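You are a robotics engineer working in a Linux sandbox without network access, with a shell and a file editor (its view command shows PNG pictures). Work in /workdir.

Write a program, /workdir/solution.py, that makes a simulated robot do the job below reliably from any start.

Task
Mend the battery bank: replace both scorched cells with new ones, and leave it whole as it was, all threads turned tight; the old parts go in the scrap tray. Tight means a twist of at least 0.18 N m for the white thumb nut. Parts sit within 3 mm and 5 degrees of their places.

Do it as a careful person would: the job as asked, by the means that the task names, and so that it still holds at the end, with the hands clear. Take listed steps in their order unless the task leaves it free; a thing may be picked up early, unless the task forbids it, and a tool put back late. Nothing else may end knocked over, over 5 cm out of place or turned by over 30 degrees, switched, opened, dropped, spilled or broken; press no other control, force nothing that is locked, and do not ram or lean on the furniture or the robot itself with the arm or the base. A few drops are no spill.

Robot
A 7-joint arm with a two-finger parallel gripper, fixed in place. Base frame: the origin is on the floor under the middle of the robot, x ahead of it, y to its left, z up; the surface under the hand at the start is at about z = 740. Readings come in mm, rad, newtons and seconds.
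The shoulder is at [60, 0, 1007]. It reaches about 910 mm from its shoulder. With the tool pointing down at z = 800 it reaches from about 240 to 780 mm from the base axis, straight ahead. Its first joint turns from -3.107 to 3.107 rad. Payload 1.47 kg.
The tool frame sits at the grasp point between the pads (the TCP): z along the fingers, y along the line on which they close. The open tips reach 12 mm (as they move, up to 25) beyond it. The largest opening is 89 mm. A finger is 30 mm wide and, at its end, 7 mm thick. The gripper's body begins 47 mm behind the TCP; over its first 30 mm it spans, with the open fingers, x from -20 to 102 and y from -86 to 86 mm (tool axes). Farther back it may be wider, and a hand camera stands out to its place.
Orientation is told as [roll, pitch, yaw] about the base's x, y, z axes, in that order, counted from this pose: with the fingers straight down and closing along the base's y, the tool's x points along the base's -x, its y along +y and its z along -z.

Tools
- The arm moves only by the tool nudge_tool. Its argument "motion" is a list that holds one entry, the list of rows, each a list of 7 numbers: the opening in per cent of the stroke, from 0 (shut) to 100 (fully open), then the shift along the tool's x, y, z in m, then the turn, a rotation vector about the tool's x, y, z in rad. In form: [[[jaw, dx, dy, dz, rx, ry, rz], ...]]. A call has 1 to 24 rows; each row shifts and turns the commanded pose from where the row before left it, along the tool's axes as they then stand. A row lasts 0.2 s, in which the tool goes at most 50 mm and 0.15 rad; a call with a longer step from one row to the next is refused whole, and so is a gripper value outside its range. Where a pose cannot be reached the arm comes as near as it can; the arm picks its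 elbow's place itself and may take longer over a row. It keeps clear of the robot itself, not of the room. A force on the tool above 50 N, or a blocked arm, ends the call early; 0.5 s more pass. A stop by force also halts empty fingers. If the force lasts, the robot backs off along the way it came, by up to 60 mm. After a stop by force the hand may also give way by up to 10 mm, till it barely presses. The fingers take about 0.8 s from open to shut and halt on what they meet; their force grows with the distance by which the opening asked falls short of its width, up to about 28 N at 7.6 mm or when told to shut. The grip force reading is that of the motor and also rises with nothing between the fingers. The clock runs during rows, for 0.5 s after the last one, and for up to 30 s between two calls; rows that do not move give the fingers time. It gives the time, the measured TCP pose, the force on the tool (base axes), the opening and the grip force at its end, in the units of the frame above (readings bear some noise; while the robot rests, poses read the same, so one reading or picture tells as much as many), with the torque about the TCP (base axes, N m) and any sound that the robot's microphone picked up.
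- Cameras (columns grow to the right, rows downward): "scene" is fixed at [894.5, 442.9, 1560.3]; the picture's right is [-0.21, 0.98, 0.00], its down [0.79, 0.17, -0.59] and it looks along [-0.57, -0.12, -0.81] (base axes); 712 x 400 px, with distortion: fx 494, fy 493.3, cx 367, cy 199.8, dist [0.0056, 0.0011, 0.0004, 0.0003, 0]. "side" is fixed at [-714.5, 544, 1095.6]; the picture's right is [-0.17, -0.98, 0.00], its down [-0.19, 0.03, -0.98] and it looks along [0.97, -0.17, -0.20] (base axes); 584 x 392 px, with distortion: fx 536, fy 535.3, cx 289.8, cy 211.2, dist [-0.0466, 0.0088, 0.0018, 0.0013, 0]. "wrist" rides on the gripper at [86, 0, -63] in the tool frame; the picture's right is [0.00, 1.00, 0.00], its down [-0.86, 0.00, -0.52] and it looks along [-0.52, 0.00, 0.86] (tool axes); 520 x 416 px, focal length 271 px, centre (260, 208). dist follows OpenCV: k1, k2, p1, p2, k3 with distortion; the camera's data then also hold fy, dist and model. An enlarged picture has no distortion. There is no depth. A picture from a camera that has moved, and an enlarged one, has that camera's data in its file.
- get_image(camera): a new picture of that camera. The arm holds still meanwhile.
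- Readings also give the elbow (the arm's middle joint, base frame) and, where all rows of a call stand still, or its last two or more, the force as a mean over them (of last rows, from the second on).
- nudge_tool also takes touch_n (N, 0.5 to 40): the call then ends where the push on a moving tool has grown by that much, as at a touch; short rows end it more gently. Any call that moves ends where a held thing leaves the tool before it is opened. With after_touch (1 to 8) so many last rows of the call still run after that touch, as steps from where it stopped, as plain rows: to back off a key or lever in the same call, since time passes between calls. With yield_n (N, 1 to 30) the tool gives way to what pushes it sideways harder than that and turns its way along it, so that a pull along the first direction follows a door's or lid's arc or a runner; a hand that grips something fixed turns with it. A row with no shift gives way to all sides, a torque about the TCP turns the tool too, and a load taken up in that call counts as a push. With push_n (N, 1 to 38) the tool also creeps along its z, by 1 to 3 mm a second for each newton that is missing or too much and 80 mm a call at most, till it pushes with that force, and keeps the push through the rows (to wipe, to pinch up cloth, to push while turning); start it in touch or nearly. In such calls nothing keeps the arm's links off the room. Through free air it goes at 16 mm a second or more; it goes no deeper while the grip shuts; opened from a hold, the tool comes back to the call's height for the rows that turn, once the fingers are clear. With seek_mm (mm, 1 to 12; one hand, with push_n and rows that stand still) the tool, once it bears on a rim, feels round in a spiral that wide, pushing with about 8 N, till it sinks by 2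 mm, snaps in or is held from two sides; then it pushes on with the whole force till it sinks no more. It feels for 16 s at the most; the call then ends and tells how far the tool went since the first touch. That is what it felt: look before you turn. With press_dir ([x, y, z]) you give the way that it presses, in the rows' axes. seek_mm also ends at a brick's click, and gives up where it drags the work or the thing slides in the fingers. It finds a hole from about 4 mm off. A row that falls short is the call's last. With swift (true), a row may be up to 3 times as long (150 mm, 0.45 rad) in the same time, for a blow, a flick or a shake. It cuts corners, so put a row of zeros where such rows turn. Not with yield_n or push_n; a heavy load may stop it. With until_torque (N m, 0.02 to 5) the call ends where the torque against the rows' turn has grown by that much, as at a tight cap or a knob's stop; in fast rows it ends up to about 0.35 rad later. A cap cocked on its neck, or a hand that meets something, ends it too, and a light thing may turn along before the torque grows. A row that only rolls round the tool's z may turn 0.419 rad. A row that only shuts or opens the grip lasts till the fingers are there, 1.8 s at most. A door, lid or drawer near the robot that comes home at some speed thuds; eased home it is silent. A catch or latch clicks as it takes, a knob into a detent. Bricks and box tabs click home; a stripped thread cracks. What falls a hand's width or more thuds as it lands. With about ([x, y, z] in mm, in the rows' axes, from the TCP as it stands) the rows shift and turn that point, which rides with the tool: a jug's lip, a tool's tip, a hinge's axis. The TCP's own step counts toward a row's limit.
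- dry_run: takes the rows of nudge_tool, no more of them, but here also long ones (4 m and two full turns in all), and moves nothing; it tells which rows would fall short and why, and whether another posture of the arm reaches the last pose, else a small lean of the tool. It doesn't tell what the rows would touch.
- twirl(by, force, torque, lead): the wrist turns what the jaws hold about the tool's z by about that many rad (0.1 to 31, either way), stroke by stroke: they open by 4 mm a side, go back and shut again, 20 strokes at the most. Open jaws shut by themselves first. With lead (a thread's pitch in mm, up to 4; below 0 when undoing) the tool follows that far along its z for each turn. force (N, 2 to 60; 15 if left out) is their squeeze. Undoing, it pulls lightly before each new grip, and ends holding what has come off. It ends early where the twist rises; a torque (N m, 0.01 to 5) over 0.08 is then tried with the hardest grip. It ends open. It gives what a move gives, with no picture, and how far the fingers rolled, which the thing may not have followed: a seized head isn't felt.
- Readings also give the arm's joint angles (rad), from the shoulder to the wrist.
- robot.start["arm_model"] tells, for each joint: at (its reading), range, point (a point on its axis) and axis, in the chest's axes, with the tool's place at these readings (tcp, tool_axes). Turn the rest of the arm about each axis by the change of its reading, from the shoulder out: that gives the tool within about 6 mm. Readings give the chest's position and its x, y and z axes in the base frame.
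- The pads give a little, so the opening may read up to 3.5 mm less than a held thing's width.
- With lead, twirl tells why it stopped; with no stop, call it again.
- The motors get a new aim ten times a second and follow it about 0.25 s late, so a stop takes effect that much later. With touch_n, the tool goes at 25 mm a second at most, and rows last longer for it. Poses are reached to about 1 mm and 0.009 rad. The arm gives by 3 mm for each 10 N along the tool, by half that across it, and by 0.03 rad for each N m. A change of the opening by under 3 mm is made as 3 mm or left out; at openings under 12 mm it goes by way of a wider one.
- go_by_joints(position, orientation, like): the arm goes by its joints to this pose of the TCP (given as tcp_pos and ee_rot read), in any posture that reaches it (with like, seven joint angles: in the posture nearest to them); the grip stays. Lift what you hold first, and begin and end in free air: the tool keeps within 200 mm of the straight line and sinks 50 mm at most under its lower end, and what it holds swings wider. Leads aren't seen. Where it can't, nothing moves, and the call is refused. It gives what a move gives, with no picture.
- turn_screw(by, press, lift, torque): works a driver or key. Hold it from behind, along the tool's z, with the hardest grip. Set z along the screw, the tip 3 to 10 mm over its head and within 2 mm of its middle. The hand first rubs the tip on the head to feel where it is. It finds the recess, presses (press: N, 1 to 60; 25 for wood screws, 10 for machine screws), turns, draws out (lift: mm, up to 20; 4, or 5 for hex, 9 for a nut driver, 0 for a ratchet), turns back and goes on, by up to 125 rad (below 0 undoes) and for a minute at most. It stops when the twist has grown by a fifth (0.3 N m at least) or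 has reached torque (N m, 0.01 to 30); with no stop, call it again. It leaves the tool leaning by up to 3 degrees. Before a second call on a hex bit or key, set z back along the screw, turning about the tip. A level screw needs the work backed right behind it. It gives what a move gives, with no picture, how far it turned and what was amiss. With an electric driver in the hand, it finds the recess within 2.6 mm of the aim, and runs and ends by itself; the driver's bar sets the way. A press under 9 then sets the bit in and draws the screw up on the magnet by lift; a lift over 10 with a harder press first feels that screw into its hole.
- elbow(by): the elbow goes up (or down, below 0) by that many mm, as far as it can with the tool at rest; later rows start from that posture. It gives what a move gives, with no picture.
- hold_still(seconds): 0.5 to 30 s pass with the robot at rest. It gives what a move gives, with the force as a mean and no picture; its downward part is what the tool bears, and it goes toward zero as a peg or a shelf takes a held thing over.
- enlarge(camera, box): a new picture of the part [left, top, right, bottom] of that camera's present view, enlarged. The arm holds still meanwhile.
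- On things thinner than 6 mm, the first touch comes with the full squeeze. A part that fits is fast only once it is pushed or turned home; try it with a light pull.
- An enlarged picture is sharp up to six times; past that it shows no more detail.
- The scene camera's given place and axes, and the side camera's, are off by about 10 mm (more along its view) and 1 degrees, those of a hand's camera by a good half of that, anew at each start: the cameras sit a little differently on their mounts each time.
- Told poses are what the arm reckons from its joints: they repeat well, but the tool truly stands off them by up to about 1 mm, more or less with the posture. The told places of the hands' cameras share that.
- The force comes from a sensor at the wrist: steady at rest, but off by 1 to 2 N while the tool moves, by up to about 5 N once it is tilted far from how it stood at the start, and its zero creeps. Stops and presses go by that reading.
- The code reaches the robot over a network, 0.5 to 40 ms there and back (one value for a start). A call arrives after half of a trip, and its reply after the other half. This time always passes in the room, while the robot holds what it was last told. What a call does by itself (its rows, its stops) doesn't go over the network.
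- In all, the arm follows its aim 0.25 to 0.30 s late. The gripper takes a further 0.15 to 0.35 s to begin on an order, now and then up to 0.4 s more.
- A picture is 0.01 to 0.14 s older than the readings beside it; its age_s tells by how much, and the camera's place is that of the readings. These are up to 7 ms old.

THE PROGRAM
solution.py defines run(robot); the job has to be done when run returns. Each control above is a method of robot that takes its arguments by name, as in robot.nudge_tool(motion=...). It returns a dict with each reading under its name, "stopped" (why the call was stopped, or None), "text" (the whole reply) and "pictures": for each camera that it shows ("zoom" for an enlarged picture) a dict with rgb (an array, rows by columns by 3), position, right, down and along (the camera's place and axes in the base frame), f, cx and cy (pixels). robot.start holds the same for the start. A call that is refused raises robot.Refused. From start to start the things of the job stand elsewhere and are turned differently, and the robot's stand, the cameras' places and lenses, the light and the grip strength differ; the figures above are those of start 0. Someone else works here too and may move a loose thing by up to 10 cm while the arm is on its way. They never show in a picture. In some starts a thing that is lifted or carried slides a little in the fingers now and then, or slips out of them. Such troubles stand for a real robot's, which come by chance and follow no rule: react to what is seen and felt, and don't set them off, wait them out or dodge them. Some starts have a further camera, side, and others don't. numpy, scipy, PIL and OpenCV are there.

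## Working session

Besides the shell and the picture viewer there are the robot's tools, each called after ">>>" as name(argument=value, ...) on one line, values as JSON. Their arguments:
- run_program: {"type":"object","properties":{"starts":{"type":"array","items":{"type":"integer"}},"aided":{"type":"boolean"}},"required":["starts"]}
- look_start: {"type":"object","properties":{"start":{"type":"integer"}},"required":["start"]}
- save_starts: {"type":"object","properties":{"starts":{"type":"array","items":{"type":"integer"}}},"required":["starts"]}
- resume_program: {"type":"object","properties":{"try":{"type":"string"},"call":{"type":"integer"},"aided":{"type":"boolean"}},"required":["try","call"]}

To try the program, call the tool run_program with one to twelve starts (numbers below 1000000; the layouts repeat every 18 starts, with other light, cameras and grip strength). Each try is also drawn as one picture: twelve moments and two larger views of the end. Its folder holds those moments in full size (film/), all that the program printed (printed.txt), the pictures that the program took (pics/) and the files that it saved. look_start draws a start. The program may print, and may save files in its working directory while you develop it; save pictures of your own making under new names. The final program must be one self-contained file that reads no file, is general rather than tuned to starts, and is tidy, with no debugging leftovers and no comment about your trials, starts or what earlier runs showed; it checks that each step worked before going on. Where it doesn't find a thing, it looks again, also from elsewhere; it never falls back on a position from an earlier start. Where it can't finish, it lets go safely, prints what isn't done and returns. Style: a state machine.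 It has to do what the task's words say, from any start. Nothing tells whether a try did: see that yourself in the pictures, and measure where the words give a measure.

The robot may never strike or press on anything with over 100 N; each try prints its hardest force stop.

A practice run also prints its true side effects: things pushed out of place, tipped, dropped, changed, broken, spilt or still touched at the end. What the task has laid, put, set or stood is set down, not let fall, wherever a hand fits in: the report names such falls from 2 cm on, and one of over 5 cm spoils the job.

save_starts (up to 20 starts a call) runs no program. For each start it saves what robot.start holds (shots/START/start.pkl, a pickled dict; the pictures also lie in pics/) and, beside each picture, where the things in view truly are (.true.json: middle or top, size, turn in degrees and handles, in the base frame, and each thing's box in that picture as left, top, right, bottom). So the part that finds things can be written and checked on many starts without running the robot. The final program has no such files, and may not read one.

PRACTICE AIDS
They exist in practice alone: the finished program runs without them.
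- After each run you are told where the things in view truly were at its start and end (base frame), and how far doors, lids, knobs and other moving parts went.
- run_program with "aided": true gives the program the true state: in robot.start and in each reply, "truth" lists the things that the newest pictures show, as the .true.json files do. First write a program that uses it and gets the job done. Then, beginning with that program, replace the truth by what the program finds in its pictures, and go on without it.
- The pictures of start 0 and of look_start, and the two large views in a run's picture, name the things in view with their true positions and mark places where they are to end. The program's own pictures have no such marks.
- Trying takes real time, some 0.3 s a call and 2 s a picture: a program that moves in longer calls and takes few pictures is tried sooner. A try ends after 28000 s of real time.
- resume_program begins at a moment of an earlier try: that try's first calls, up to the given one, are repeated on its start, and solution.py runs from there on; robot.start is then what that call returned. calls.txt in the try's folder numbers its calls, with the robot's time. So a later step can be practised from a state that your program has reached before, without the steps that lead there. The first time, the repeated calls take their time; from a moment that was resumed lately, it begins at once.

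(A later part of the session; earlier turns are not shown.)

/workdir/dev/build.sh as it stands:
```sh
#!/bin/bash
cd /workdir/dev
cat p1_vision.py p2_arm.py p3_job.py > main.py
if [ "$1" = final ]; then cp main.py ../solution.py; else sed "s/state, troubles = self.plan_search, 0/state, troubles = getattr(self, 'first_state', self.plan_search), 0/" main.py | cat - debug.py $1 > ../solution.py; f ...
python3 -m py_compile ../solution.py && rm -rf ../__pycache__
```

```bash
cd /workdir/dev; cat p1_vision.py
```

```text
"""Mend the battery bank: swap its scorched cells for new ones and close it up again.

Lengths are in mm and angles in rad. A pose is a 4 x 4 matrix in the base frame. The bank's own
frame has x along the row of cells (to the right as the robot sees it), y away from the robot
and its origin on the table.
"""
from collections import namedtuple
from contextlib import suppress
from functools import cached_property
from itertools import combinations

import cv2
import numpy as np
from scipy.ndimage import map_coordinates
from scipy.optimize import least_squares
from scipy.spatial.transform import Rotation

# ---------------------------------------------------------------------------------- geometry

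UP = np.array([0.0, 0.0, 1.0])
FINGERS_DOWN = np.diag([-1.0, 1.0, -1.0])


def frame(position=(0, 0, 0), axes=np.eye(3)):
    pose = np.eye(4)
    pose[:3, :3], pose[:3, 3] = axes, position
    return pose


def turn(vector):
    return Rotation.from_rotvec(vector).as_matrix()


def turn_vector(axes):
    return Rotation.from_matrix(axes).as_rotvec()


def level(position, yaw):
    return frame(position, turn(UP * yaw))


def shifted(pose, shift):
    return frame(pose[:3, 3] + shift, pose[:3, :3])


def place(pose, points):
    return np.asarray(points, float) @ pose[:3, :3].T + pose[:3, 3]


def inverse(pose):
    return np.linalg.inv(pose)


def unit(vector):
    return vector / max(np.linalg.norm(vector), 1e-9)


def wrap(angle):
    return (angle + np.pi) % (2 * np.pi) - np.pi


def heading(vector):
    return np.arctan2(vector[1], vector[0])


def tilt(pose):
    return np.arccos(np.clip(pose[2, 2], -1, 1))


def swing(start, end):
    """The shortest turn that takes one direction to another, as a rotation vector."""
    axis = np.cross(start, end)
    return unit(axis) * np.arctan2(np.linalg.norm(axis), start @ end)


def apart(a, b):
    """Horizontal distance of two poses."""
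    return np.linalg.norm(a[:2, 3] - b[:2, 3])


# ------------------------------------------------------------------------------------ shapes

ORANGE, RED, BLUE, BRASS, GREY, PALE, DARK = range(7)
WHITE = (PALE, GREY)


class Part:
    """A convex piece of a thing: an upright prism with rounded corners.

    `colour` names the map, or two maps, in which it stands out. A part with no height is a mark
    on a top face or, at height 0, on the underside. Parts that are not `solid` are only looked
    at. The top face of a `capped` part has another colour, so it is left out of the outline.
    """

    def __init__(self, half_x, half_y, low, high, colour=None, corner=0.5, x=0, y=0, solid=True, capped=False):
        self.colour, self.flat, self.solid, self.capped = colour, high == low, solid and high > low, capped
        self.middle = np.array([x, y, (low + high) / 2])
        self.half = np.array([half_x, half_y, (high - low) / 2])
        angles = (np.arange(32) + 0.5) * np.pi / 16
        rays = np.column_stack([np.cos(angles), np.sin(angles)])
        ring = np.sign(rays) * (self.half[:2] - corner) + corner * rays + (x, y)
        self.corners = np.vstack([np.c_[ring, np.full(32, z)] for z in (low, high)])


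def rod(radius, low, high, colour=None, **where):
    return Part(radius, radius, low, high, colour, corner=radius, **where)


SLOTS = (-65, -39, -13, 13, 39, 65)
STUDS = (-98, 98)
SOCKET_FLOOR, SOCKET_RIM, LID_SEAT, NUT_SEAT, STUD_TIP = 26, 46, 91, 99, 110
CELL_CAP, CELL_BAND, LID_HEIGHT, NUT_HEIGHT, TRAY_FLOOR = 64.0, 56.2, 26, 15, 4
PITCH, THREAD_LENGTH = 1.0, 6.0

BANK = [Part(114.5, 41.8, 0, SOCKET_FLOOR, (GREY, DARK), corner=3),
        Part(82.3, 14.8, SOCKET_FLOOR, SOCKET_RIM, DARK, corner=3),
        *[rod(6, SOCKET_FLOOR, LID_SEAT, x=x) for x in STUDS],
        *[rod(3, LID_SEAT, STUD_TIP, x=x) for x in STUDS]]
LID = [Part(111, 18, 0, 8, ORANGE, corner=6), Part(35, 7, 8, LID_HEIGHT, corner=2)]
NUT = [rod(12.45, 4, NUT_HEIGHT, WHITE), rod(7, 0, 4, BRASS), *[rod(3.2, z, z, DARK) for z in (0, NUT_HEIGHT)]]
BOLTED_LID = [*LID, *[rod(12.45, 12, 8 + NUT_HEIGHT, GREY, x=x) for x in STUDS]]
NEW_CELL = [rod(8.8, 0, CELL_CAP, BLUE, capped=True), rod(8.3, CELL_CAP, CELL_CAP, PALE)]
OLD_CELL = [rod(8.8, 0, CELL_CAP, DARK, capped=True), rod(8.3, CELL_CAP, CELL_CAP, WHITE)]
TRAY = [Part(64.7, 54.7, 0, 30, RED, corner=9, solid=False), Part(65, 55, 0, TRAY_FLOOR),
        *[Part(2, 55, 0, 30, x=x) for x in (-63, 63)],
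        *[Part(65, 2, 0, 30, y=y) for y in (-53, 53)]]
HOLDER = [Part(38, 18, 0, 20), *[rod(10, 20, 20, DARK, x=x) for x in (-19, 19)]]


def fingertip(gap):
    """How far the fingertips reach beyond the TCP at this opening."""
    return np.interp(gap, [0, 18, 26, 36, 53, 89], [24.4, 25.4, 25.5, 24.4, 22.3, 12.4])


def finger_shape(gap):
    tip = fingertip(gap)
    return [Part(15.5, thick / 2, low, high, y=side * (gap + thick) / 2)
            for side in (-1, 1) for thick, low, high in ((9, tip - 15, tip), (15, -22, tip - 15))]


def hand_shape(gap):
    return [*finger_shape(gap),
            *[Part(10, 14, -36, -20, y=side * (gap / 2 + 14)) for side in (-1, 1)],
            Part(10, min(gap / 2 + 50, 88), -82, -36), Part(25, 51, -82, -47),
            Part(48, 51, -182, -82, x=-10), Part(44, 15, -150, -66, x=64)]


class Boxes:
    """Oriented boxes round the solid parts of some things, for tests of room and of sight."""

    def __init__(self, placed_shapes, grown=0.0):
        parts = [(pose, part) for shape, pose in placed_shapes for part in shape if part.solid]
        self.middles = np.array([place(pose, p.middle) for pose, p in parts]).reshape(-1, 3)
        self.axes = np.array([pose[:3, :3] for pose, _ in parts]).reshape(-1, 3, 3)
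        self.halves = np.array([p.half for _, p in parts]).reshape(-1, 3) + grown

    def distance(self, other, poses=(np.eye(4),)):
        """The least distance to the other boxes while these are taken through the poses."""
        poses = np.asarray(poses)
        axes = np.einsum('pij,njk->pnik', poses[:, :3, :3], self.axes)
        middles = np.einsum('pij,nj->pni', poses[:, :3, :3], self.middles) + poses[:, None, :3, 3]
        cosines = np.abs(axes.swapaxes(2, 3)[:, :, None] @ other.axes)
        offsets = other.middles - middles[:, :, None]
        own = (np.abs(np.einsum('pnij,pnmi->pnmj', axes, offsets)) - self.halves[:, None]
               - np.einsum('pnmij,mj->pnmi', cosines, other.halves))
        theirs = (np.abs(np.einsum('mij,pnmi->pnmj', other.axes, offsets)) - other.halves
                  - np.einsum('pnmij,ni->pnmj', cosines, self.halves))
        return np.maximum(own.max(-1), theirs.max(-1)).min(initial=np.inf)

    def hide(self, points, eye):
        """Which of the points lie behind a box, as seen from the eye."""
        starts = np.einsum('mij,nmi->nmj', self.axes, points[:, None] - self.middles)
        rays = np.einsum('mij,ni->nmj', self.axes, eye - points)
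        rays[np.abs(rays) < 1e-9] = 1e-9
        halves = np.maximum(self.halves - 0.6, 0.1)
        a, b = (-halves - starts) / rays, (halves - starts) / rays
        enter, leave = np.minimum(a, b).max(-1), np.maximum(a, b).min(-1)
        return ((enter < leave) & (leave > 0.01) & (enter < 1)).any(1)


# ------------------------------------------------------------------------------------ vision

WOOD_HUE = np.array([0.31, 0.42])


def ramp(values, zero, one):
    return np.clip((values - zero) / (one - zero), 0, 1)


class Camera:
    """What has been learnt about a camera: its true place on its mount, and its colour cast."""

    def __init__(self):
        self.mount = np.zeros(6)
        self.cast = np.zeros(2)
        self.wood_light = np.log(100.0)


class View:
    """One picture, with the means to go between its pixels and the base frame."""

    def __init__(self, picture, camera, fingers=()):
        self.camera, self.fingers = camera, list(fingers)
        self.rgb = np.asarray(picture['rgb'])
        self.size = np.array(self.rgb.shape[1::-1])
        self.focal = float(picture['f'])
        self.centre = np.array([picture['cx'], picture['cy']]) - 0.5
        axes = np.column_stack([picture[name] for name in ('right', 'down', 'along')])
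        self.told = frame(picture['position'], turn(turn_vector(axes)))

    @property
    def pose(self):
        return self.told @ frame(self.camera.mount[:3], turn(self.camera.mount[3:]))

    def pixels(self, points):
        pose = self.pose
        local = (points - pose[:3, 3]) @ pose[:3, :3]
        return self.centre + self.focal * local[..., :2] / np.maximum(local[..., 2:], 1.0)

    def points(self, pixels, height):
        """Where the rays through these pixels meet the level plane at this height."""
        pose, flat = self.pose, (np.asarray(pixels) - self.centre) / self.focal
        rays = np.concatenate([flat, np.ones_like(flat[..., :1])], -1) @ pose[:3, :3].T
        return pose[:3, 3] + rays * (height - pose[2, 3]) / np.minimum(rays[..., 2:], -1e-3)

    def scale(self, point):
        """Pixels per mm at this point."""
        pose = self.pose
        return self.focal / max((point - pose[:3, 3]) @ pose[:3, 2], 20.0)

    def shows(self, pixels, border=2):
        return ((pixels >= border) & (pixels <= self.size - 1 - border)).all(-1)

    @cached_property
    def logs(self):
        return np.log(cv2.GaussianBlur(self.rgb.astype(np.float32), (0, 0), 0.8) + 4)

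    def learn_colours(self):
        """Take the camera's colour cast and the light from the wood in the picture's middle."""
        width, height = self.size
        red, green, blue = self.logs[height // 5:-height // 4, width // 5:-width // 5].reshape(-1, 3).T
        off = np.column_stack([red - green, green - blue]) - WOOD_HUE
        wood = (np.abs(off) < 0.18).all(1)
        if wood.mean() > 0.1:
            self.camera.cast, self.camera.wood_light = np.median(off[wood], axis=0), np.median(green[wood])

    @cached_property
    def maps(self):
        """One map per colour name, rising by about 1 from a background into that colour."""
        red, green, blue = np.moveaxis(self.logs, -1, 0)
        redness, yellowness = red - green - self.camera.cast[0], green - blue - self.camera.cast[1]
        warmth = redness + yellowness
        paleness = (green + np.minimum(np.minimum(redness - 0.12, 0), 0.14 - yellowness)
                    - self.camera.wood_light + 0.28) / 0.4
        darkness = (self.camera.wood_light + WOOD_HUE[0] - green - redness) / 0.4
        orangeness = ramp(yellowness / np.maximum(redness, 0.3), 0.3, 0.6)
        return np.stack([ramp(redness, 0.4, 0.66) * orangeness,
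                         ramp(redness, 0.45, 0.8) * (1 - orangeness),
                         ramp(warmth, 0.15, -0.45),
                         ramp(yellowness - redness, 0.2, 0.45),
                         ramp(warmth, 0.68, 0.34),
                         paleness, darkness]).astype(np.float32)

    def sample(self, colours, pixels):
        layers = np.broadcast_to(colours, pixels.shape[:-1])
        return map_coordinates(self.maps, [layers, pixels[..., 1], pixels[..., 0]],
                               order=1, mode='nearest')

    def is_wood(self, points):
        """Which of the points are in the picture and have the table's colour there."""
        pixels = self.pixels(points)
        grey, dark, red, orange = (self.sample(colour, pixels) for colour in (GREY, DARK, RED, ORANGE))
        return self.shows(pixels) & (grey < 0.5) & (dark < 1.8) & (red + orange < 0.5)

    def cover(self, placed_shapes):
        """The mask of the pixels that these things take up."""
        mask = np.zeros(self.rgb.shape[:2], np.uint8)
        for shape, pose in placed_shapes:
            for part in shape:
                hull = cv2.convexHull(np.round(self.pixels(place(pose, part.corners))).astype(np.int32))
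                cv2.fillConvexPoly(mask, hull, 1)
        return cv2.dilate(mask, np.ones((3, 3))) > 0

    def blobs(self, mask, height, least, most):
        """Patches of the mask, laid on a level plane, whose area there is within the limits.

        Each comes as a level pose with its x along the patch's longer side.
        """
        count, labels, stats, _ = cv2.connectedComponentsWithStats(mask.astype(np.uint8))
        for label in np.flatnonzero(stats[:, cv2.CC_STAT_AREA] >= 8):
            if label:
                points = self.points(np.argwhere(labels == label)[:, ::-1], height)[:, :2]
                middle, (length, width), angle = cv2.minAreaRect(points.astype(np.float32))
                if least <= length * width <= most:
                    yield level([*middle, height], np.radians(angle + 90 * (width > length)))


class Outline:
    """Points on the edges that a shape shows in a view, each with its outward direction there."""

    def __init__(self, view, shape, pose, others):
        eye = view.pose[:3, 3]
        self.view, self.scale = view, view.scale(place(pose, shape[0].middle))
        pieces, self.length = [], 1e-6
        for part in shape:
            top = part.corners[-1, 2]
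            facing = unit(eye - place(pose, [*part.middle[:2], top])) @ pose[:3, 2] * (1 if top else -1) > 0.15
            if part.colour is None or part.flat and not facing:
                continue
            points, normals, step = self.trace(part, pose)
            rest = [other for other in shape if other is not part and not part.flat]
            blockers = Boxes([(rest, pose), *others, *view.fingers])
            world = place(pose, points)
            seen = view.shows(view.pixels(world)) & ~blockers.hide(world, eye)
            if part.capped and facing:
                seen &= points[:, 2] < top - 1
            traits = np.tile([*np.resize(part.colour, 2), step], (len(points), 1))
            pieces.append(np.c_[points, normals, traits][seen])
            self.length += step * len(points) * (part is shape[0] or seen.any())
        table = np.vstack(pieces)
        self.points, self.normals = table[:, :3], table[:, 3:5]
        self.colours, self.weights = table[:, 5:7].T, table[:, 7]

    def trace(self, part, pose):
        corners = self.view.pixels(place(pose, part.corners))
        hull = cv2.convexHull(corners.astype(np.float32), returnPoints=False).ravel()
        sides = corners[np.roll(hull, -1)] - corners[hull]
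        lengths = np.maximum(np.linalg.norm(sides, axis=1), 1e-6)
        ends = np.cumsum(lengths)
        count = int(np.clip(ends[-1] / self.scale / 2.5, 16, 110))
        along = (np.arange(count) + 0.5) * ends[-1] / count
        side = np.searchsorted(ends, along)
        share = (1 - (ends[side] - along) / lengths[side])[:, None]
        points = (1 - share) * part.corners[hull][side] + share * part.corners[np.roll(hull, -1)][side]
        normals = sides[side][:, ::-1] * (1, -1) / lengths[side][:, None]
        return points, normals, min(ends[-1] / self.scale / count, 2.5)

    def steps(self, pixels, width):
        """By how much the colour falls off from so many pixels inside to as many outside."""
        return np.max([self.view.sample(colours, pixels - width * self.normals)
                       - self.view.sample(colours, pixels + width * self.normals)
                       for colours in self.colours], axis=0)

    def contrast(self, pixels, width):
        """How well the colours inside and outside fit an edge at each pixel, from -1 to 1."""
        return np.clip(self.steps(pixels, max(width * self.scale, 1.4)), -1, 1) * self.view.shows(pixels, 0)

    def nearest_edges(self, pixels, reach):
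        """For each pixel: how many mm outward the true edge lies, and how clear it is."""
        span, width = max(reach * self.scale, 2.5), max(0.35 * self.scale, 1.2)
        offsets = np.linspace(-span, span, 25)
        steps = self.steps(pixels + offsets[:, None, None] * self.normals, width)
        favoured = np.maximum(steps, 1e-6) * np.exp(-0.5 * (offsets[:, None] / span) ** 2)
        near_peak = np.abs(offsets[:, None] - offsets[favoured.argmax(0)]) <= 1.5 * width
        weights = np.maximum(steps, 1e-6) ** 3 * near_peak
        found = (weights * offsets[:, None]).sum(0) / weights.sum(0)
        return found / self.scale, np.clip((steps * near_peak).max(0), 0, 1)


def match(views, shape, guess, spread, others=(), pivot=None, least_seen=0.3):
    """Fit a shape's outline to some pictures, starting from a guess of its pose.

    `spread` tells how far the guess may be off: three shifts along and three turns about the
    axes of `pivot` (by default the base's axes at the thing's middle). `others` are placed
    shapes that may hide it. Returns the pose and the fit's quality, from 0 to 1, which drops
    where less than the share `least_seen` of the outline is in sight.
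    """
    pivot = frame(place(guess, shape[0].middle)) if pivot is None else pivot
    spread, relative = np.asarray(spread, float), inverse(pivot) @ guess

    def poses(changes):
        moves = np.tile(np.eye(4), (len(changes), 1, 1))
        moves[:, :3, :3], moves[:, :3, 3] = turn(changes[:, 3:] * spread[3:]), changes[:, :3] * spread[:3]
        return pivot @ moves @ relative

    def outlines_at(change):
        return [Outline(view, shape, poses(change[None])[0], others) for view in views]

    def pixels(outline, changes):
        moved = poses(changes)
        return outline.view.pixels(outline.points @ moved[:, :3, :3].swapaxes(1, 2) + moved[:, None, :3, 3])

    def qualities(outlines, changes, width, least_share):
        found = sum(outline.contrast(pixels(outline, changes), width) @ outline.weights for outline in outlines)
        return found / max(sum(outline.weights.sum() for outline in outlines),
                           least_share * sum(outline.length for outline in outlines))

    change, random = np.zeros(6), np.random.default_rng(0)
    for count, scatter, width in ((1200, 1.0, 2.2), (400, 0.3, 1.5)):
        trials = change + np.vstack([np.zeros(6), random.normal(0, scatter, (count, 6))]) * (spread > 0)
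        outlines = outlines_at(change)
        if sum(len(outline.points) for outline in outlines) < 8:
            return guess, 0.0
        change = trials[np.argmax(qualities(outlines, trials, width, 0) - 0.01 * (trials ** 2).sum(1))]
    for reach in (2.5, 1.8, 1.2, 0.9, 0.9):
        stiffness, pull = np.eye(6), -change
        for outline in outlines_at(change):
            spots = pixels(outline, change + np.vstack([np.zeros(6), 0.01 * np.eye(6)]))
            slopes = ((spots[1:] - spots[0]) * outline.normals).sum(-1) / (0.01 * outline.scale)
            errors, clarity = outline.nearest_edges(spots[0], reach)
            noise = max(0.4 * reach, 0.7 / outline.scale)
            weights = outline.weights / 8 * clarity ** 2 / (noise ** 2 + errors ** 2)
            stiffness, pull = stiffness + (slopes * weights) @ slopes.T, pull + slopes @ (weights * errors)
        change = change + np.linalg.solve(stiffness, pull)
    return poses(change[None])[0], max(qualities(outlines_at(change), change[None], 0.9, least_seen)[0], 0.0)


def end_mark(view, shape, pose):
    """From -0.4 to 0.1: whether what tells a nut's or a cell's two ends apart shows where it should."""
    toward = unit(place(inverse(pose), view.pose[:3, 3]) - shape[0].middle)

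    def colour_at(colour, radius, height):
        angles = heading(toward) + np.linspace(-0.7, 0.7, 9)
        fan = np.column_stack([radius * np.cos(angles), radius * np.sin(angles), np.full(9, height)])
        return np.median(view.sample(colour, view.pixels(place(pose, fan))))

    if shape is NUT and toward[2] > 0.3:
        sign = 1 - colour_at(BRASS, 5.5, NUT_HEIGHT)
    elif shape is NUT:
        sign = colour_at(BRASS, *((5, 0) if toward[2] < -0.5 else (7, 2)))
    elif shape not in (NEW_CELL, OLD_CELL):
        return 0.0
    elif abs(toward[2]) > 0.7:
        end = CELL_CAP * (toward[2] > 0)
        like_body = colour_at(BLUE, 5.5, end) if shape is NEW_CELL else colour_at(DARK, 5.5, end) - 1
        sign = 1 - like_body if end else like_body
    elif shape is OLD_CELL and min(colour_at(GREY, 8.8, height) for height in (6, 14, 22)) > 0.5:
        sign = 0.0
    else:
        darkness = np.array([colour_at(DARK, 8.8, CELL_BAND + off) for off in np.arange(-7, 7.1, 0.5)])
        sign = (np.minimum(darkness[:-12], darkness[12:]) - darkness[6:-6]).max()
    return 0.5 * np.clip(sign, 0, 1) - 0.4
```

```bash
cd /workdir/dev; cat debug.py; cat sum.py; sed -n 306,316p p3_job.py
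```

```text
# ---- practice logging only
import builtins, time, pickle, traceback, sys
_LOG = open('log.txt', 'w')
def _log(*a): builtins.print(*a, file=_LOG, flush=True)
def print(*a):
    _log('PRINT', *a)
    if str(a[0]).startswith('The') or not DROP_P: builtins.print(*[str(x)[:150] for x in a])
_S = {'n': 0, 'truth': [], 'clock': 0, 'job': None, 'pics': 0}
_NAMES = {'battery bank': 'battery bank case', 'scrap tray': 'scrap tray', 'lid': 'orange contact lid', 'thumb nut': 'white thumb nut', 'new cell': 'blue cell', 'sound cell': 'blue cell', 'scorched cell': 'scorched cell', 'cell holder': 'cell holder'}
def _r(v, d=1): return str(np.round(np.asarray(v, float), d).tolist()).replace(' ', '')
class _Robot:
    def __init__(s, r): s._r = r; s.start = r.start; s.Refused = r.Refused
    def __getattr__(s, name):
        def f(**k):
            j = _S['job']
            if name == 'nudge_tool' and j is not None and j.held is not None and j.arm.jaw == 0 and 'seek_mm' not in k and not _S.get('busy') and _S.get('drops', 0) < MOST_DROPS:
                rows = [list(x) for x in k['motion'][0]]
                if np.abs(np.array(rows)[:, 1:4]).sum() > 0.01 and _RNG.random() < DROP_P.get(j.held.name, 0) * (0.08 if 'touch_n' in k else 1) * min(len(rows), 8) / 6:
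                    _S['busy'] = 1; _S['drops'] = _S.get('drops', 0) + 1; i = _RNG.integers(len(rows)); wide = (j.arm.gap + 3.5) / 0.89
                    for x in rows[i:]: x[0] = wide
                    _log('INJECT drop', j.held.name, 'from', _r(j.in_bank_frame(j.held.pose), 0), 'row', i, 'of', len(rows))
                    f(**{**k, 'motion': [rows[:i + 3]]}); r = dict(f(motion=[[[0, 0, 0, 0, 0, 0, 0]]])); _S['busy'] = 0
                    r['stopped'] = 'the held thing left the tool'
                    return r
            r = getattr(s._r, name)(**k); _S['n'] += 1
            if r.get('truth'):
                _S['truth'] = r['truth']
                for t in r['truth']:
                    if 'centre' in t and not any(nm == t['name'] and np.linalg.norm(np.subtract(c, t['centre'])) < 3 for nm, c in _S.setdefault('seen', {})): _S['seen'][t['name'], tuple(t['centre'])] = t
            if 'tcp_pos' in r:
                _S['clock'] = r['clock']; j = _S['job']; p = np.array(r['tcp_pos'], float)
                if j is not None and j.bank.local is not None: p = place(inverse(j.bank.pose), p)
                kk = ' '.join(f'{a}={b}' for a, b in k.items() if a != 'motion')
                extra = [l for l in r['text'].split('\n') if not l.startswith(('clock', 'tcp', 'ee_', 'force', 'moment', 'finger_gap', 'grip', 'chest', 'elbow', 'joint', 'mean', 'stopped'))]
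                _log(f"  #{_S['n']} t{r['clock']:.0f} n{len(k['motion'][0]) if 'motion' in k else name} {kk} p{_r(p)} q3 {r['joint angles'][2]:.1f} q7 {r['joint angles'][6]:.2f} F{_r(r['force'])} Mz{r['moment'][2]:.2f} gap{r['finger_gap']}", (r['stopped'] or '').replace('the force on the tool changed by as much as was asked', 'TOUCH').split('; the commanded')[0].split(': ', 1)[-1][:110], '|'.join(extra)[:200])
            return r
        return f
DROP_P = {}; SHIFT_P = 0; MOST_DROPS = 3; _RNG = np.random.default_rng()
_approach = Handling.approach
def _approach2(self, thing, *a, **k):
    if thing.carrier is None and _RNG.random() < SHIFT_P:
        for _ in range(100):
            an = _RNG.uniform(0, 7); d = _RNG.uniform(10, 100) * np.array([np.cos(an), np.sin(an), 0]); p = shifted(thing.pose, d)
            if Boxes([(thing.shape, p)]).distance(Boxes(self.placed(thing) + self.walls)) > 15:
                _log('INJECT shift', thing.name, _r(d)); thing.put(p); break
    return _approach(self, thing, *a, **k)
Handling.approach = _approach2
_survey = Bench.survey
def _survey2(self):
    _S['seen'] = {}
    try: _survey(self)
    finally:
        for (nm, c), t in _S['seen'].items():
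            p = place(inverse(self.bank.pose), c)
            if nm in _NAMES.values() and not (abs(p[1]) < 3 and abs(p[0]) < 102 and t['tilt'] < 4 and p[2] > 50): _log('   TRUE  ', nm, _r(p, 0), 'tilt', t['tilt'], 'yaw %.0f' % np.degrees(wrap(np.radians(t['yaw']) - self.yaw)))
        for t in (self.tray, self.holder, *self.parts):
            if t.carrier is not self.bank: _log('   BELIEF', t.name, None if t.local is None else (_r(place(inverse(self.bank.pose) @ t.pose, t.shape[0].middle), 0), 'tilt %.0f' % np.degrees(tilt(t.pose))))
Bench.survey = _survey2
_fit = Bench.fit
def _fit2(self, thing, views, guess, spread, **options):
    pose, q = _fit(self, thing, views, guess, spread, **options); view = views[0]; pivot = options
    caller = sys._getframe(1).f_code.co_name
    k = 1
    while caller in ('fit_at_rest', 'fit_freely', '<listcomp>', '<genexpr>'): k += 1; caller = sys._getframe(k).f_code.co_name
    if caller == 'find' or caller == 'examine' and q < 0.25: return pose, q
    if caller == 'examine': caller += str(len(views)) + 'F' * (spread[2] > 0)
    mark = np.mean([end_mark(v, thing.shape, pose) for v in views])
    zs = np.concatenate([p.corners[:, 2] for p in thing.shape]); mid = place(pose, [0, 0, 32.5 if 'cell' in thing.name else (zs.min() + zs.max()) / 2])
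    ts = [t for t in _S['truth'] if t['name'] == _NAMES[thing.name] and 'centre' in t]
    e = ''
    if ts:
        t = min(ts, key=lambda t: np.linalg.norm(t['centre'] - mid)); e = f"ERR{_r((mid - t['centre']) @ self.bank.pose[:3, :3])} ttilt {t['tilt']}"
        if thing in (self.bank, self.lid): e += f" dyaw {np.degrees(wrap(2 * (heading(pose[:3, 0]) - np.radians(t['yaw'])))) / 2:.1f}"
    if caller != 'calibrate' or q < 0.7: _log(f" FIT#{_S['n']} {caller} {thing.name} q{q:.2f} at{_r(self.in_bank_frame(pose))} tilt{np.degrees(tilt(pose)):.1f} d{_r((pose - guess)[:3, 3] @ self.bank.pose[:3, :3])} {e} m{mark:.2f}")
    shape = self.bank_shape() if thing is self.bank else thing.shape
    riders = [p for p in self.parts if p.carrier is thing]
    others = self.placed(thing, *riders) + [(p.shape, guess @ p.local) for p in riders]
    pk = lambda sh: [p.__dict__ for p in sh]
    _FITS.append(dict(n=_S['n'], caller=caller, name=thing.name, views=[(v.n, v.told, v.focal, v.centre, [(pk(s), p) for s, p in v.fingers]) for v in views], cam=dict(self.camera.__dict__), shape=pk(shape), guess=guess, spread=spread, pivot=pivot, others=[(pk(s), p) for s, p in others], pose=pose, q=q, truth=ts))
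    return pose, q
_FITS = []
Bench.fit = _fit2
_vinit = View.__init__
def _vinit2(self, *a, **k):
    _vinit(self, *a, **k); self.n = _S['n']
View.__init__ = _vinit2
def _wrap(cls, name):
    f = getattr(cls, name)
    def g(self, *a, **k):
        if name != 'solve_mount': _log(f"{name} #{_S['n']} t{_S['clock']:.0f}", *[x.name for x in a if isinstance(x, Thing)])
        if name in _STATES and name not in ('locate', 'calibrate', 'recover'): _dump(self, name)
        r = f(self, *a, **k)
        if name == 'solve_mount' and a[1] < 1: _log('  mount', _r(self.camera.mount, 3), 'table %.1f' % self.table, 'res', r, 'cast', _r(self.camera.cast, 2), 'light %.0f' % np.exp(self.camera.wood_light))
        return r
    g.__name__ = name; setattr(cls, name, g)
_STATES = 'locate calibrate look_round undo_nut lift_lid read_cells scrap_cell fit_cell close_lid fit_nut finish recover'.split()
_DUMPS = {}; RESUME = None
def _all(j): return [j.bank, j.tray, *j.parts, j.holder, j.arm]
def _dump(j, name):
    A = _all(j)
    _DUMPS[_S['n']] = dict(state=name, things=[(None if t.carrier is None else A.index(t.carrier), t.local, t.last_pose, t.tight) for t in A[:-1]], walls=[([p.__dict__ for p in sh], at) for sh, at in j.walls], cam=dict(j.camera.__dict__), table=j.table, aim=j.arm.aim, jaw=j.arm.jaw,
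        over=[dict(rgb=v.rgb, f=v.focal, cx=v.centre[0] + .5, cy=v.centre[1] + .5, position=v.told[:3, 3], right=v.told[:3, 0], down=v.told[:3, 1], along=v.told[:3, 2]) for v in j.overviews])
def _restore(j, run, n):
    d = pickle.load(open(f'/workdir/runs/{run}/dumps.pkl', 'rb'))[n]; A = _all(j); _S['n'] = n
    for t, (c, t.local, t.last_pose, t.tight) in zip(A, d['things']): t.carrier = None if c is None else A[c]
    j.camera.__dict__.update(d['cam']); j.table = d['table']; j.arm.aim = d['aim']; j.arm.jaw = d['jaw']; j.overviews = [View(p, j.camera) for p in d['over']]
    def mk(v): p = Part.__new__(Part); p.__dict__.update(v); return p
    j.walls = [([mk(p) for p in sh], at) for sh, at in d['walls']]
    return d['state']
for _n in _STATES + 'solve_mount pick park insert set_down make_handy run_down tighten survey'.split(): _wrap(Job, _n)
def run(robot):
    t = time.time()
    job = _S['job'] = None
    try:
        rb = _Robot(robot)
        if RESUME:
            s0 = pickle.load(open(f"/workdir/runs/{RESUME[0]}/start.pkl", 'rb')); now = rb.start; rb.start = s0
        else: pickle.dump({k: v for k, v in robot.start.items()}, open('start.pkl', 'wb'))
        job = _S['job'] = Job(rb)
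        if RESUME:
            pickle.dump(s0, open('start.pkl', 'wb')); job.arm.read(robot.hold_still(seconds=0.5)); st = _restore(job, *RESUME[:2]); _S['n'] += 1
            job.first_state = getattr(job, RESUME[2] if len(RESUME) > 2 else st)
        job.run()
    except Exception:
        _log(traceback.format_exc()); builtins.print(traceback.format_exc()[-600:])
    finally:
        pickle.dump(_FITS, open('fits.pkl', 'wb')); pickle.dump(_DUMPS, open('dumps.pkl', 'wb'))
        _log('real', time.time() - t, 'sim', _S['clock'])
import sys,re,numpy as np
K={'blue cell':'new','new cell':'new','scorched cell':'old','orange contact lid':'lid','lid':'lid','white thumb nut':'nut','thumb nut':'nut','scrap tray':'tray','cell holder':'holder'}
for r in sys.argv[1:]:
    print('==',r); T=[];B=[];last=None;old=None;n='';rep=0
    def out(s):
        global last,rep
        if s==last: rep+=1; return
        if rep: print('   (x%d)'%(rep+1)); rep=0
        print(s); last=s
    for l in list(open(f'/workdir/runs/{r}/log.txt'))+['']:
        m=re.match(r'\s+TRUE\s+(.*?) (\[.*\]) tilt (\d+) yaw (\S+)',l)
        if m:
            if m[1] in K: T.append((K[m[1]],np.array(eval(m[2])),int(m[3]),m[4]))
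            continue
        m=re.match(r"\s+BELIEF (.*?) (None|\('(\[.*\])', 'tilt (\d+))",l)
        if m:
            if m[1] in K: B.append((K[m[1]],None if m[2]=='None' else np.array(eval(m[3])),m[4]))
            continue
        if T or B:
            ok=lambda t,b: b[1] is not None and t[0]==b[0] and np.linalg.norm((t[1]-b[1])[:2])<6 and abs(t[2]-int(b[2]))<12
            s=[f"T {t[0]}{t[1].astype(int).tolist()}t{t[2]}y{t[3]}"+('' if any(ok(t,b) for b in B) else '!') for t in T if t[2]>4 or not any(ok(t,b) for b in B) and t[0]!='tray']
            s+=[f"B {b[0]}"+('None' if b[1] is None else f"{b[1].astype(int).tolist()}t{b[2]}") for b in B if not any(ok(t,b) for t in T) and not(b[0] in('tray','holder') and b[1] is not None)]
            key=re.sub(r'[-\d]','',' '.join(s))
            if s and key!=old: out('    '+n+' '+' | '.join(s).replace(', ',','))
            old=key; T=[];B=[]
        if l.startswith('survey'): n=l.split()[1]
        if l.startswith(('INJECT','PRINT','Traceback')) and 'left the tool' not in l: out(l.strip()[:120])
        return quality > GOOD_FIT

    def refine(self, thing, leeway=4.0):
        if not self.is_still_there(thing, leeway):
            raise Trouble(f'the {thing.name} is not where it was')

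    def refine_held(self):
        """See how the load sits in the fingers; it may have slid down or tipped between them."""
        thing, tool = self.held, self.arm.pose
        view = self.look_at(thing, 18)
        pivot = level(place(tool, [0, 0, 15]), heading(tool[:3, 1]) - np.pi / 2)
```

```bash
cd /workdir/dev; ./build.sh; tail -3 ../solution.py
```

```text
    finally:
        pickle.dump(_FITS, open('fits.pkl', 'wb')); pickle.dump(_DUMPS, open('dumps.pkl', 'wb'))
        _log('real', time.time() - t, 'sim', _S['clock'])
```

>>> run_program(starts=[61,62,63,64,65,66,67,68], aided=true)

```text
start 61: the program ran to its end; ended at 910 s after 668 calls; force stops 0; side effects: none; picture: runs/028_start61/film.png
truly, at the start (base frame, mm): blue cell middle [342.0, 434.0, 798.0], turned -45.0 degrees; blue cell middle [321.0, 233.0, 772.0], turned 170.0 degrees; blue cell middle [379.0, 397.0, 798.0], turned -45.0 degrees; blue cell middle [397.0, 379.0, 798.0], turned -45.0 degrees; blue cell middle [487.0, 143.0, 772.0], turned -118.0 degrees; blue cell middle [434.0, 342.0, 798.0], turned -45.0 degrees; orange contact lid middle [388.0, 388.0, 844.0], turned -45.0 degrees; white thumb nut middle [319.0, 457.0, 846.0], turned -45.0 degrees; white thumb nut middle [458.0, 319.0, 846.0], turned -45.0 degrees; scorched cell middle [361.0, 416.0, 798.0], turned -45.0 degrees; scorched cell middle [416.0, 361.0, 798.0], turned -45.0 degrees; scrap tray top [233.0, 544.0, 744.0], turned -45.0 degrees; battery bank case middle [388.0, 388.0, 795.0], turned -45.0 degrees; scrap tray middle [233.0, 544.0, 755.0], turned -45.0 degrees; leaflet middle [600.0, 533.0, 873.0], turned -47.0 degrees; cell holder middle [544.0, 233.0, 750.0], turned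 -45.0 degrees
truly, at the end (base frame, mm): blue cell middle [341.0, 433.0, 798.0], turned -45.0 degrees; blue cell middle [414.0, 359.0, 798.0], turned 169.0 degrees; blue cell middle [378.0, 396.0, 798.0], turned -45.0 degrees; blue cell middle [396.0, 378.0, 798.0], turned -45.0 degrees; blue cell middle [360.0, 415.0, 798.0], turned -118.0 degrees; blue cell middle [433.0, 341.0, 798.0], turned -45.0 degrees; orange contact lid middle [387.0, 387.0, 844.0], turned -45.0 degrees; white thumb nut middle [318.0, 457.0, 846.0], turned -89.0 degrees; white thumb nut middle [456.0, 318.0, 846.0], turned -65.0 degrees; scorched cell middle [243.0, 505.0, 776.0], turned -39.0 degrees; scorched cell middle [227.0, 520.0, 776.0], turned -45.0 degrees; scrap tray top [233.0, 544.0, 744.0], turned -45.0 degrees; cell holder middle [544.0, 233.0, 750.0], turned -45.0 degrees; battery bank case middle [387.0, 387.0, 795.0], turned -45.0 degrees; leaflet middle [600.0, 533.0, 873.0], turned -47.0 degrees
fit_nut: the thumb nut is not where it was
The battery bank is mended.

start 62: the program ran to its end; ended at 798 s after 557 calls; force stops 0; side effects: none; picture: runs/028_start62/film.png
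truly, at the start (base frame, mm): blue cell middle [484.0, 505.0, 798.0], turned -45.0 degrees; blue cell middle [698.0, 500.0, 772.0], turned 117.0 degrees; blue cell middle [520.0, 468.0, 798.0], turned -45.0 degrees; blue cell middle [539.0, 450.0, 798.0], turned -45.0 degrees; blue cell middle [574.0, 317.0, 772.0], turned -58.0 degrees; blue cell middle [576.0, 413.0, 798.0], turned -45.0 degrees; orange contact lid middle [530.0, 459.0, 844.0], turned -45.0 degrees; white thumb nut middle [460.0, 528.0, 846.0], turned -45.0 degrees; white thumb nut middle [599.0, 390.0, 846.0], turned -45.0 degrees; scorched cell middle [502.0, 486.0, 798.0], turned -45.0 degrees; scorched cell middle [557.0, 431.0, 798.0], turned -45.0 degrees; scrap tray top [374.0, 614.0, 744.0], turned -45.0 degrees
truly, at the end (base frame, mm): blue cell middle [482.0, 503.0, 798.0], turned -45.0 degrees; blue cell middle [501.0, 485.0, 798.0], turned 72.0 degrees; blue cell middle [518.0, 466.0, 798.0], turned -45.0 degrees; blue cell middle [537.0, 448.0, 798.0], turned -45.0 degrees; blue cell middle [555.0, 429.0, 798.0], turned -43.0 degrees; blue cell middle [573.0, 411.0, 798.0], turned -45.0 degrees; orange contact lid middle [528.0, 457.0, 844.0], turned -45.0 degrees; white thumb nut middle [458.0, 526.0, 846.0], turned -78.0 degrees; white thumb nut middle [597.0, 387.0, 846.0], turned -62.0 degrees; scorched cell middle [385.0, 576.0, 776.0], turned -45.0 degrees; scorched cell middle [369.0, 592.0, 776.0], turned -45.0 degrees; scrap tray top [374.0, 614.0, 744.0], turned -45.0 degrees; cell holder middle [685.0, 303.0, 750.0], turned -45.0 degrees; battery bank case middle [528.0, 457.0, 795.0], turned -45.0 degrees
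The battery bank is mended.

start 63: the program ran to its end; ended at 757 s after 533 calls; force stops 0; side effects: none; picture: runs/028_start63/film.png
truly, at the start (base frame, mm): blue cell middle [549.0, 165.0, 798.0], turned -90.0 degrees; blue cell middle [410.0, -137.0, 772.0], turned 62.0 degrees; blue cell middle [549.0, 113.0, 798.0], turned -90.0 degrees; blue cell middle [549.0, 87.0, 798.0], turned -90.0 degrees; blue cell middle [667.0, -134.0, 772.0], turned -162.0 degrees; blue cell middle [549.0, 35.0, 798.0], turned -90.0 degrees; orange contact lid middle [549.0, 100.0, 844.0], turned -90.0 degrees; white thumb nut middle [549.0, 198.0, 846.0], turned -90.0 degrees; white thumb nut middle [549.0, 2.0, 846.0], turned -90.0 degrees; scorched cell middle [549.0, 139.0, 798.0], turned -90.0 degrees; scorched cell middle [549.0, 61.0, 798.0], turned -90.0 degrees; scrap tray top [549.0, 320.0, 744.0], turned -90.0 degrees; battery bank case middle [549.0, 100.0, 795.0], turned -90.0 degrees; cell holder middle [549.0, -120.0, 750.0], turned -90.0 degrees; scrap tray middle [549.0, 320.0, 755.0], turned -90.0 degrees; leaflet middle [792.0, 147.0, 873.0], turned -71.0 degrees
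truly, at the end (base frame, mm): blue cell middle [548.0, 165.0, 798.0], turned -90.0 degrees; blue cell middle [548.0, 61.0, 798.0], turned 61.0 degrees; blue cell middle [548.0, 113.0, 798.0], turned -90.0 degrees; blue cell middle [548.0, 87.0, 798.0], turned -90.0 degrees; blue cell middle [548.0, 139.0, 798.0], turned -163.0 degrees; blue cell middle [548.0, 35.0, 798.0], turned -90.0 degrees; orange contact lid middle [548.0, 101.0, 844.0], turned -90.0 degrees; white thumb nut middle [548.0, 198.0, 846.0], turned -134.0 degrees; white thumb nut middle [548.0, 2.0, 846.0], turned -111.0 degrees; scorched cell middle [529.0, 285.0, 776.0], turned -90.0 degrees; scorched cell middle [528.0, 307.0, 776.0], turned -90.0 degrees; scrap tray top [549.0, 320.0, 744.0], turned -90.0 degrees; cell holder middle [549.0, -120.0, 750.0], turned -90.0 degrees; battery bank case middle [548.0, 100.0, 795.0], turned -90.0 degrees; leaflet middle [792.0, 147.0, 873.0], turned -71.0 degrees
The battery bank is mended.

start 64: the program ran to its end; ended at 764 s after 543 calls; force stops 0; side effects: none; picture: runs/028_start64/film.png
truly, at the start (base frame, mm): blue cell middle [342.0, 505.0, 798.0], turned -45.0 degrees; blue cell middle [550.0, 448.0, 772.0], turned -78.0 degrees; blue cell middle [379.0, 468.0, 798.0], turned -45.0 degrees; blue cell middle [397.0, 450.0, 798.0], turned -45.0 degrees; blue cell middle [460.0, 297.0, 772.0], turned -63.0 degrees; blue cell middle [434.0, 413.0, 798.0], turned -45.0 degrees; orange contact lid middle [388.0, 459.0, 844.0], turned -45.0 degrees; white thumb nut middle [319.0, 528.0, 846.0], turned -45.0 degrees; white thumb nut middle [458.0, 390.0, 846.0], turned -45.0 degrees; scorched cell middle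 [361.0, 486.0, 798.0], turned -45.0 degrees; scorched cell middle [416.0, 431.0, 798.0], turned -45.0 degrees; scrap tray top [233.0, 614.0, 744.0], turned -45.0 degrees; white patch lead middle [12.0, 666.0, 742.0]; scrap tray middle [233.0, 614.0, 755.0], turned -45.0 degrees; yellow patch lead middle [89.0, 744.0, 742.0]; white plug middle [-76.0, 723.0, 746.0], turned -135.0 degrees
truly, at the end (base frame, mm): blue cell middle [340.0, 503.0, 798.0], turned -45.0 degrees; blue cell middle [359.0, 484.0, 798.0], turned -78.0 degrees; blue cell middle [377.0, 466.0, 798.0], turned -45.0 degrees; blue cell middle [396.0, 448.0, 798.0], turned -45.0 degrees; blue cell middle [414.0, 430.0, 798.0], turned -62.0 degrees; blue cell middle [432.0, 411.0, 798.0], turned -45.0 degrees; orange contact lid middle [386.0, 456.0, 844.0], turned -45.0 degrees; white thumb nut middle [317.0, 526.0, 846.0], turned -83.0 degrees; white thumb nut middle [456.0, 388.0, 846.0], turned -66.0 degrees; scorched cell middle [243.0, 575.0, 776.0], turned -45.0 degrees; scorched cell middle [226.0, 591.0, 776.0], turned -45.0 degrees; scrap tray top [233.0, 614.0, 744.0], turned -45.0 degrees; cell holder middle [544.0, 303.0, 750.0], turned -45.0 degrees; battery bank case middle [386.0, 457.0, 795.0], turned -45.0 degrees; leaflet middle [558.0, 649.0, 873.0], turned -49.0 degrees
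The battery bank is mended.

start 65: the program ran to its end; ended at 807 s after 587 calls; force stops 0; side effects: none; picture: runs/028_start65/film.png
truly, at the start (base frame, mm): blue cell middle [448.0, 399.0, 798.0], turned -45.0 degrees; blue cell middle [513.0, 94.0, 772.0], turned 117.0 degrees; blue cell middle [485.0, 362.0, 798.0], turned -45.0 degrees; blue cell middle [503.0, 344.0, 798.0], turned -45.0 degrees; blue cell middle [660.0, 299.0, 772.0], turned -59.0 degrees; blue cell middle [540.0, 307.0, 798.0], turned -45.0 degrees; orange contact lid middle [494.0, 353.0, 844.0], turned -45.0 degrees; white thumb nut middle [425.0, 422.0, 846.0], turned -45.0 degrees; white thumb nut middle [564.0, 284.0, 846.0], turned -45.0 degrees; scorched cell middle [467.0, 380.0, 798.0], turned -45.0 degrees; scorched cell middle [522.0, 325.0, 798.0], turned -45.0 degrees; scrap tray top [339.0, 508.0, 744.0], turned -45.0 degrees; cell holder middle [650.0, 197.0, 750.0], turned -45.0 degrees; battery bank case middle [494.0, 353.0, 795.0], turned -45.0 degrees
truly, at the end (base frame, mm): blue cell middle [444.0, 394.0, 798.0], turned -44.0 degrees; blue cell middle [519.0, 321.0, 798.0], turned 119.0 degrees; blue cell middle [482.0, 357.0, 798.0], turned -44.0 degrees; blue cell middle [500.0, 339.0, 798.0], turned -44.0 degrees; blue cell middle [463.0, 375.0, 798.0], turned -56.0 degrees; blue cell middle [538.0, 303.0, 798.0], turned -44.0 degrees; orange contact lid middle [490.0, 349.0, 844.0], turned -44.0 degrees; white thumb nut middle [421.0, 416.0, 846.0], turned -19.0 degrees; white thumb nut middle [562.0, 280.0, 846.0], turned -51.0 degrees; scorched cell middle [350.0, 468.0, 776.0], turned -56.0 degrees; scorched cell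 middle [334.0, 485.0, 776.0], turned -52.0 degrees; scrap tray top [339.0, 508.0, 744.0], turned -45.0 degrees; cell holder middle [650.0, 197.0, 750.0], turned -45.0 degrees; battery bank case middle [491.0, 348.0, 795.0], turned -44.0 degrees
fit_nut: the thumb nut is not where it was
The battery bank is mended.

start 66: the program ran to its end; ended at 782 s after 564 calls; force stops 0; side effects: none; picture: runs/028_start66/film.png
truly, at the start (base frame, mm): blue cell middle [413.0, 434.0, 798.0], turned -45.0 degrees; blue cell middle [416.0, 205.0, 772.0], turned 98.0 degrees; blue cell middle [450.0, 397.0, 798.0], turned -45.0 degrees; blue cell middle [468.0, 379.0, 798.0], turned -45.0 degrees; blue cell middle [506.0, 448.0, 772.0], turned 142.0 degrees; blue cell middle [505.0, 342.0, 798.0], turned -45.0 degrees; orange contact lid middle [459.0, 388.0, 844.0], turned -45.0 degrees; white thumb nut middle [390.0, 457.0, 846.0], turned -45.0 degrees; white thumb nut middle [528.0, 319.0, 846.0], turned -45.0 degrees; scorched cell middle [431.0, 416.0, 798.0], turned -45.0 degrees; scorched cell middle [486.0, 361.0, 798.0], turned -45.0 degrees; scrap tray top [303.0, 544.0, 744.0], turned -45.0 degrees; cell holder middle [614.0, 233.0, 750.0], turned -45.0 degrees; battery bank case middle [459.0, 388.0, 795.0], turned -45.0 degrees
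truly, at the end (base frame, mm): blue cell middle [412.0, 433.0, 798.0], turned -45.0 degrees; blue cell middle [485.0, 359.0, 798.0], turned 98.0 degrees; blue cell middle [448.0, 396.0, 798.0], turned -45.0 degrees; blue cell middle [467.0, 378.0, 798.0], turned -45.0 degrees; blue cell middle [430.0, 415.0, 798.0], turned 127.0 degrees; blue cell middle [504.0, 341.0, 798.0], turned -45.0 degrees; orange contact lid middle [457.0, 388.0, 844.0], turned -45.0 degrees; white thumb nut middle [388.0, 457.0, 846.0], turned -79.0 degrees; white thumb nut middle [527.0, 318.0, 846.0], turned -55.0 degrees; scorched cell middle [299.0, 521.0, 776.0], turned -45.0 degrees; scorched cell middle [315.0, 504.0, 776.0], turned -46.0 degrees; scrap tray top [303.0, 544.0, 744.0], turned -45.0 degrees; cell holder middle [614.0, 233.0, 750.0], turned -45.0 degrees; battery bank case middle [458.0, 387.0, 795.0], turned -45.0 degrees; leaflet middle [628.0, 587.0, 873.0], turned -53.0 degrees
close_lid: the lid is not where it was
The battery bank is mended.

start 67: the program ran to its end; ended at 757 s after 532 calls; force stops 0; side effects: none; picture: runs/028_start67/film.png
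truly, at the start (base frame, mm): blue cell middle [342.0, 505.0, 798.0], turned -45.0 degrees; blue cell middle [597.0, 332.0, 772.0], turned -36.0 degrees; blue cell middle [379.0, 468.0, 798.0], turned -45.0 degrees; blue cell middle [397.0, 450.0, 798.0], turned -45.0 degrees; blue cell middle [357.0, 351.0, 772.0], turned -94.0 degrees; blue cell middle [434.0, 413.0, 798.0], turned -45.0 degrees; orange contact lid middle [388.0, 459.0, 844.0], turned -45.0 degrees; white thumb nut middle [319.0, 528.0, 846.0], turned -45.0 degrees; white thumb nut middle [457.0, 390.0, 846.0], turned -45.0 degrees; scorched cell middle [361.0, 486.0, 798.0], turned -45.0 degrees; scorched cell middle [416.0, 431.0, 798.0], turned -45.0 degrees; scrap tray top [233.0, 614.0, 744.0], turned -45.0 degrees; scrap tray middle [233.0, 614.0, 755.0], turned -45.0 degrees; battery bank case middle [388.0, 459.0, 795.0], turned -45.0 degrees; white patch lead middle [12.0, 666.0, 742.0]; yellow patch lead middle [89.0, 744.0, 742.0]
truly, at the end (base frame, mm): blue cell middle [341.0, 504.0, 798.0], turned -45.0 degrees; blue cell middle [360.0, 485.0, 798.0], turned -36.0 degrees; blue cell middle [378.0, 467.0, 798.0], turned -45.0 degrees; blue cell middle [396.0, 449.0, 798.0], turned -45.0 degrees; blue cell middle [415.0, 430.0, 798.0], turned -94.0 degrees; blue cell middle [433.0, 412.0, 798.0], turned -45.0 degrees; orange contact lid middle [387.0, 458.0, 844.0], turned -45.0 degrees; white thumb nut middle [318.0, 527.0, 846.0], turned -86.0 degrees; white thumb nut middle [457.0, 389.0, 846.0], turned -66.0 degrees; scorched cell middle [243.0, 575.0, 776.0], turned -44.0 degrees; scorched cell middle [228.0, 592.0, 776.0], turned -45.0 degrees; scrap tray top [233.0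, 614.0, 744.0], turned -45.0 degrees; battery bank case middle [387.0, 458.0, 795.0], turned -45.0 degrees; cell holder middle [544.0, 303.0, 750.0], turned -45.0 degrees; scrap tray middle [233.0, 614.0, 755.0], turned -45.0 degrees
The battery bank is mended.

start 68: the program ran to its end; ended at 931 s after 650 calls; force stops 0; side effects: none; picture: runs/028_start68/film.png
truly, at the start (base frame, mm): blue cell middle [413.0, 576.0, 798.0], turned -45.0 degrees; blue cell middle [610.0, 465.0, 772.0], turned 135.0 degrees; blue cell middle [450.0, 539.0, 798.0], turned -45.0 degrees; blue cell middle [468.0, 520.0, 798.0], turned -45.0 degrees; blue cell middle [682.0, 327.0, 772.0], turned 85.0 degrees; blue cell middle [505.0, 484.0, 798.0], turned -45.0 degrees; orange contact lid middle [459.0, 530.0, 844.0], turned -45.0 degrees; white thumb nut middle [390.0, 599.0, 846.0], turned -45.0 degrees; white thumb nut middle [528.0, 460.0, 846.0], turned -45.0 degrees; scorched cell middle [431.0, 557.0, 798.0], turned -45.0 degrees; scorched cell middle [486.0, 502.0, 798.0], turned -45.0 degrees; scrap tray top [303.0, 685.0, 744.0], turned -45.0 degrees
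truly, at the end (base frame, mm): blue cell middle [412.0, 574.0, 798.0], turned -45.0 degrees; blue cell middle [430.0, 556.0, 798.0], turned -35.0 degrees; blue cell middle [449.0, 537.0, 798.0], turned -45.0 degrees; blue cell middle [467.0, 519.0, 798.0], turned -45.0 degrees; blue cell middle [486.0, 501.0, 798.0], turned 25.0 degrees; blue cell middle [504.0, 483.0, 798.0], turned -45.0 degrees; orange contact lid middle [458.0, 529.0, 844.0], turned -45.0 degrees; white thumb nut middle [388.0, 597.0, 846.0], turned -83.0 degrees; white thumb nut middle [527.0, 459.0, 846.0], turned -68.0 degrees; scorched cell middle [314.0, 646.0, 776.0], turned -45.0 degrees; scorched cell middle [297.0, 662.0, 776.0], turned -45.0 degrees; scrap tray top [303.0, 685.0, 744.0], turned -45.0 degrees; cell holder middle [614.0, 374.0, 750.0], turned -45.0 degrees; battery bank case middle [458.0, 528.0, 795.0], turned -45.0 degrees; leaflet middle [676.0, 633.0, 873.0], turned -58.0 degrees
fit_cell: a move was stopped: stopped in row 3: the held thing left the tool; the commanded pose is now the measured one
The battery bank is mended.
```

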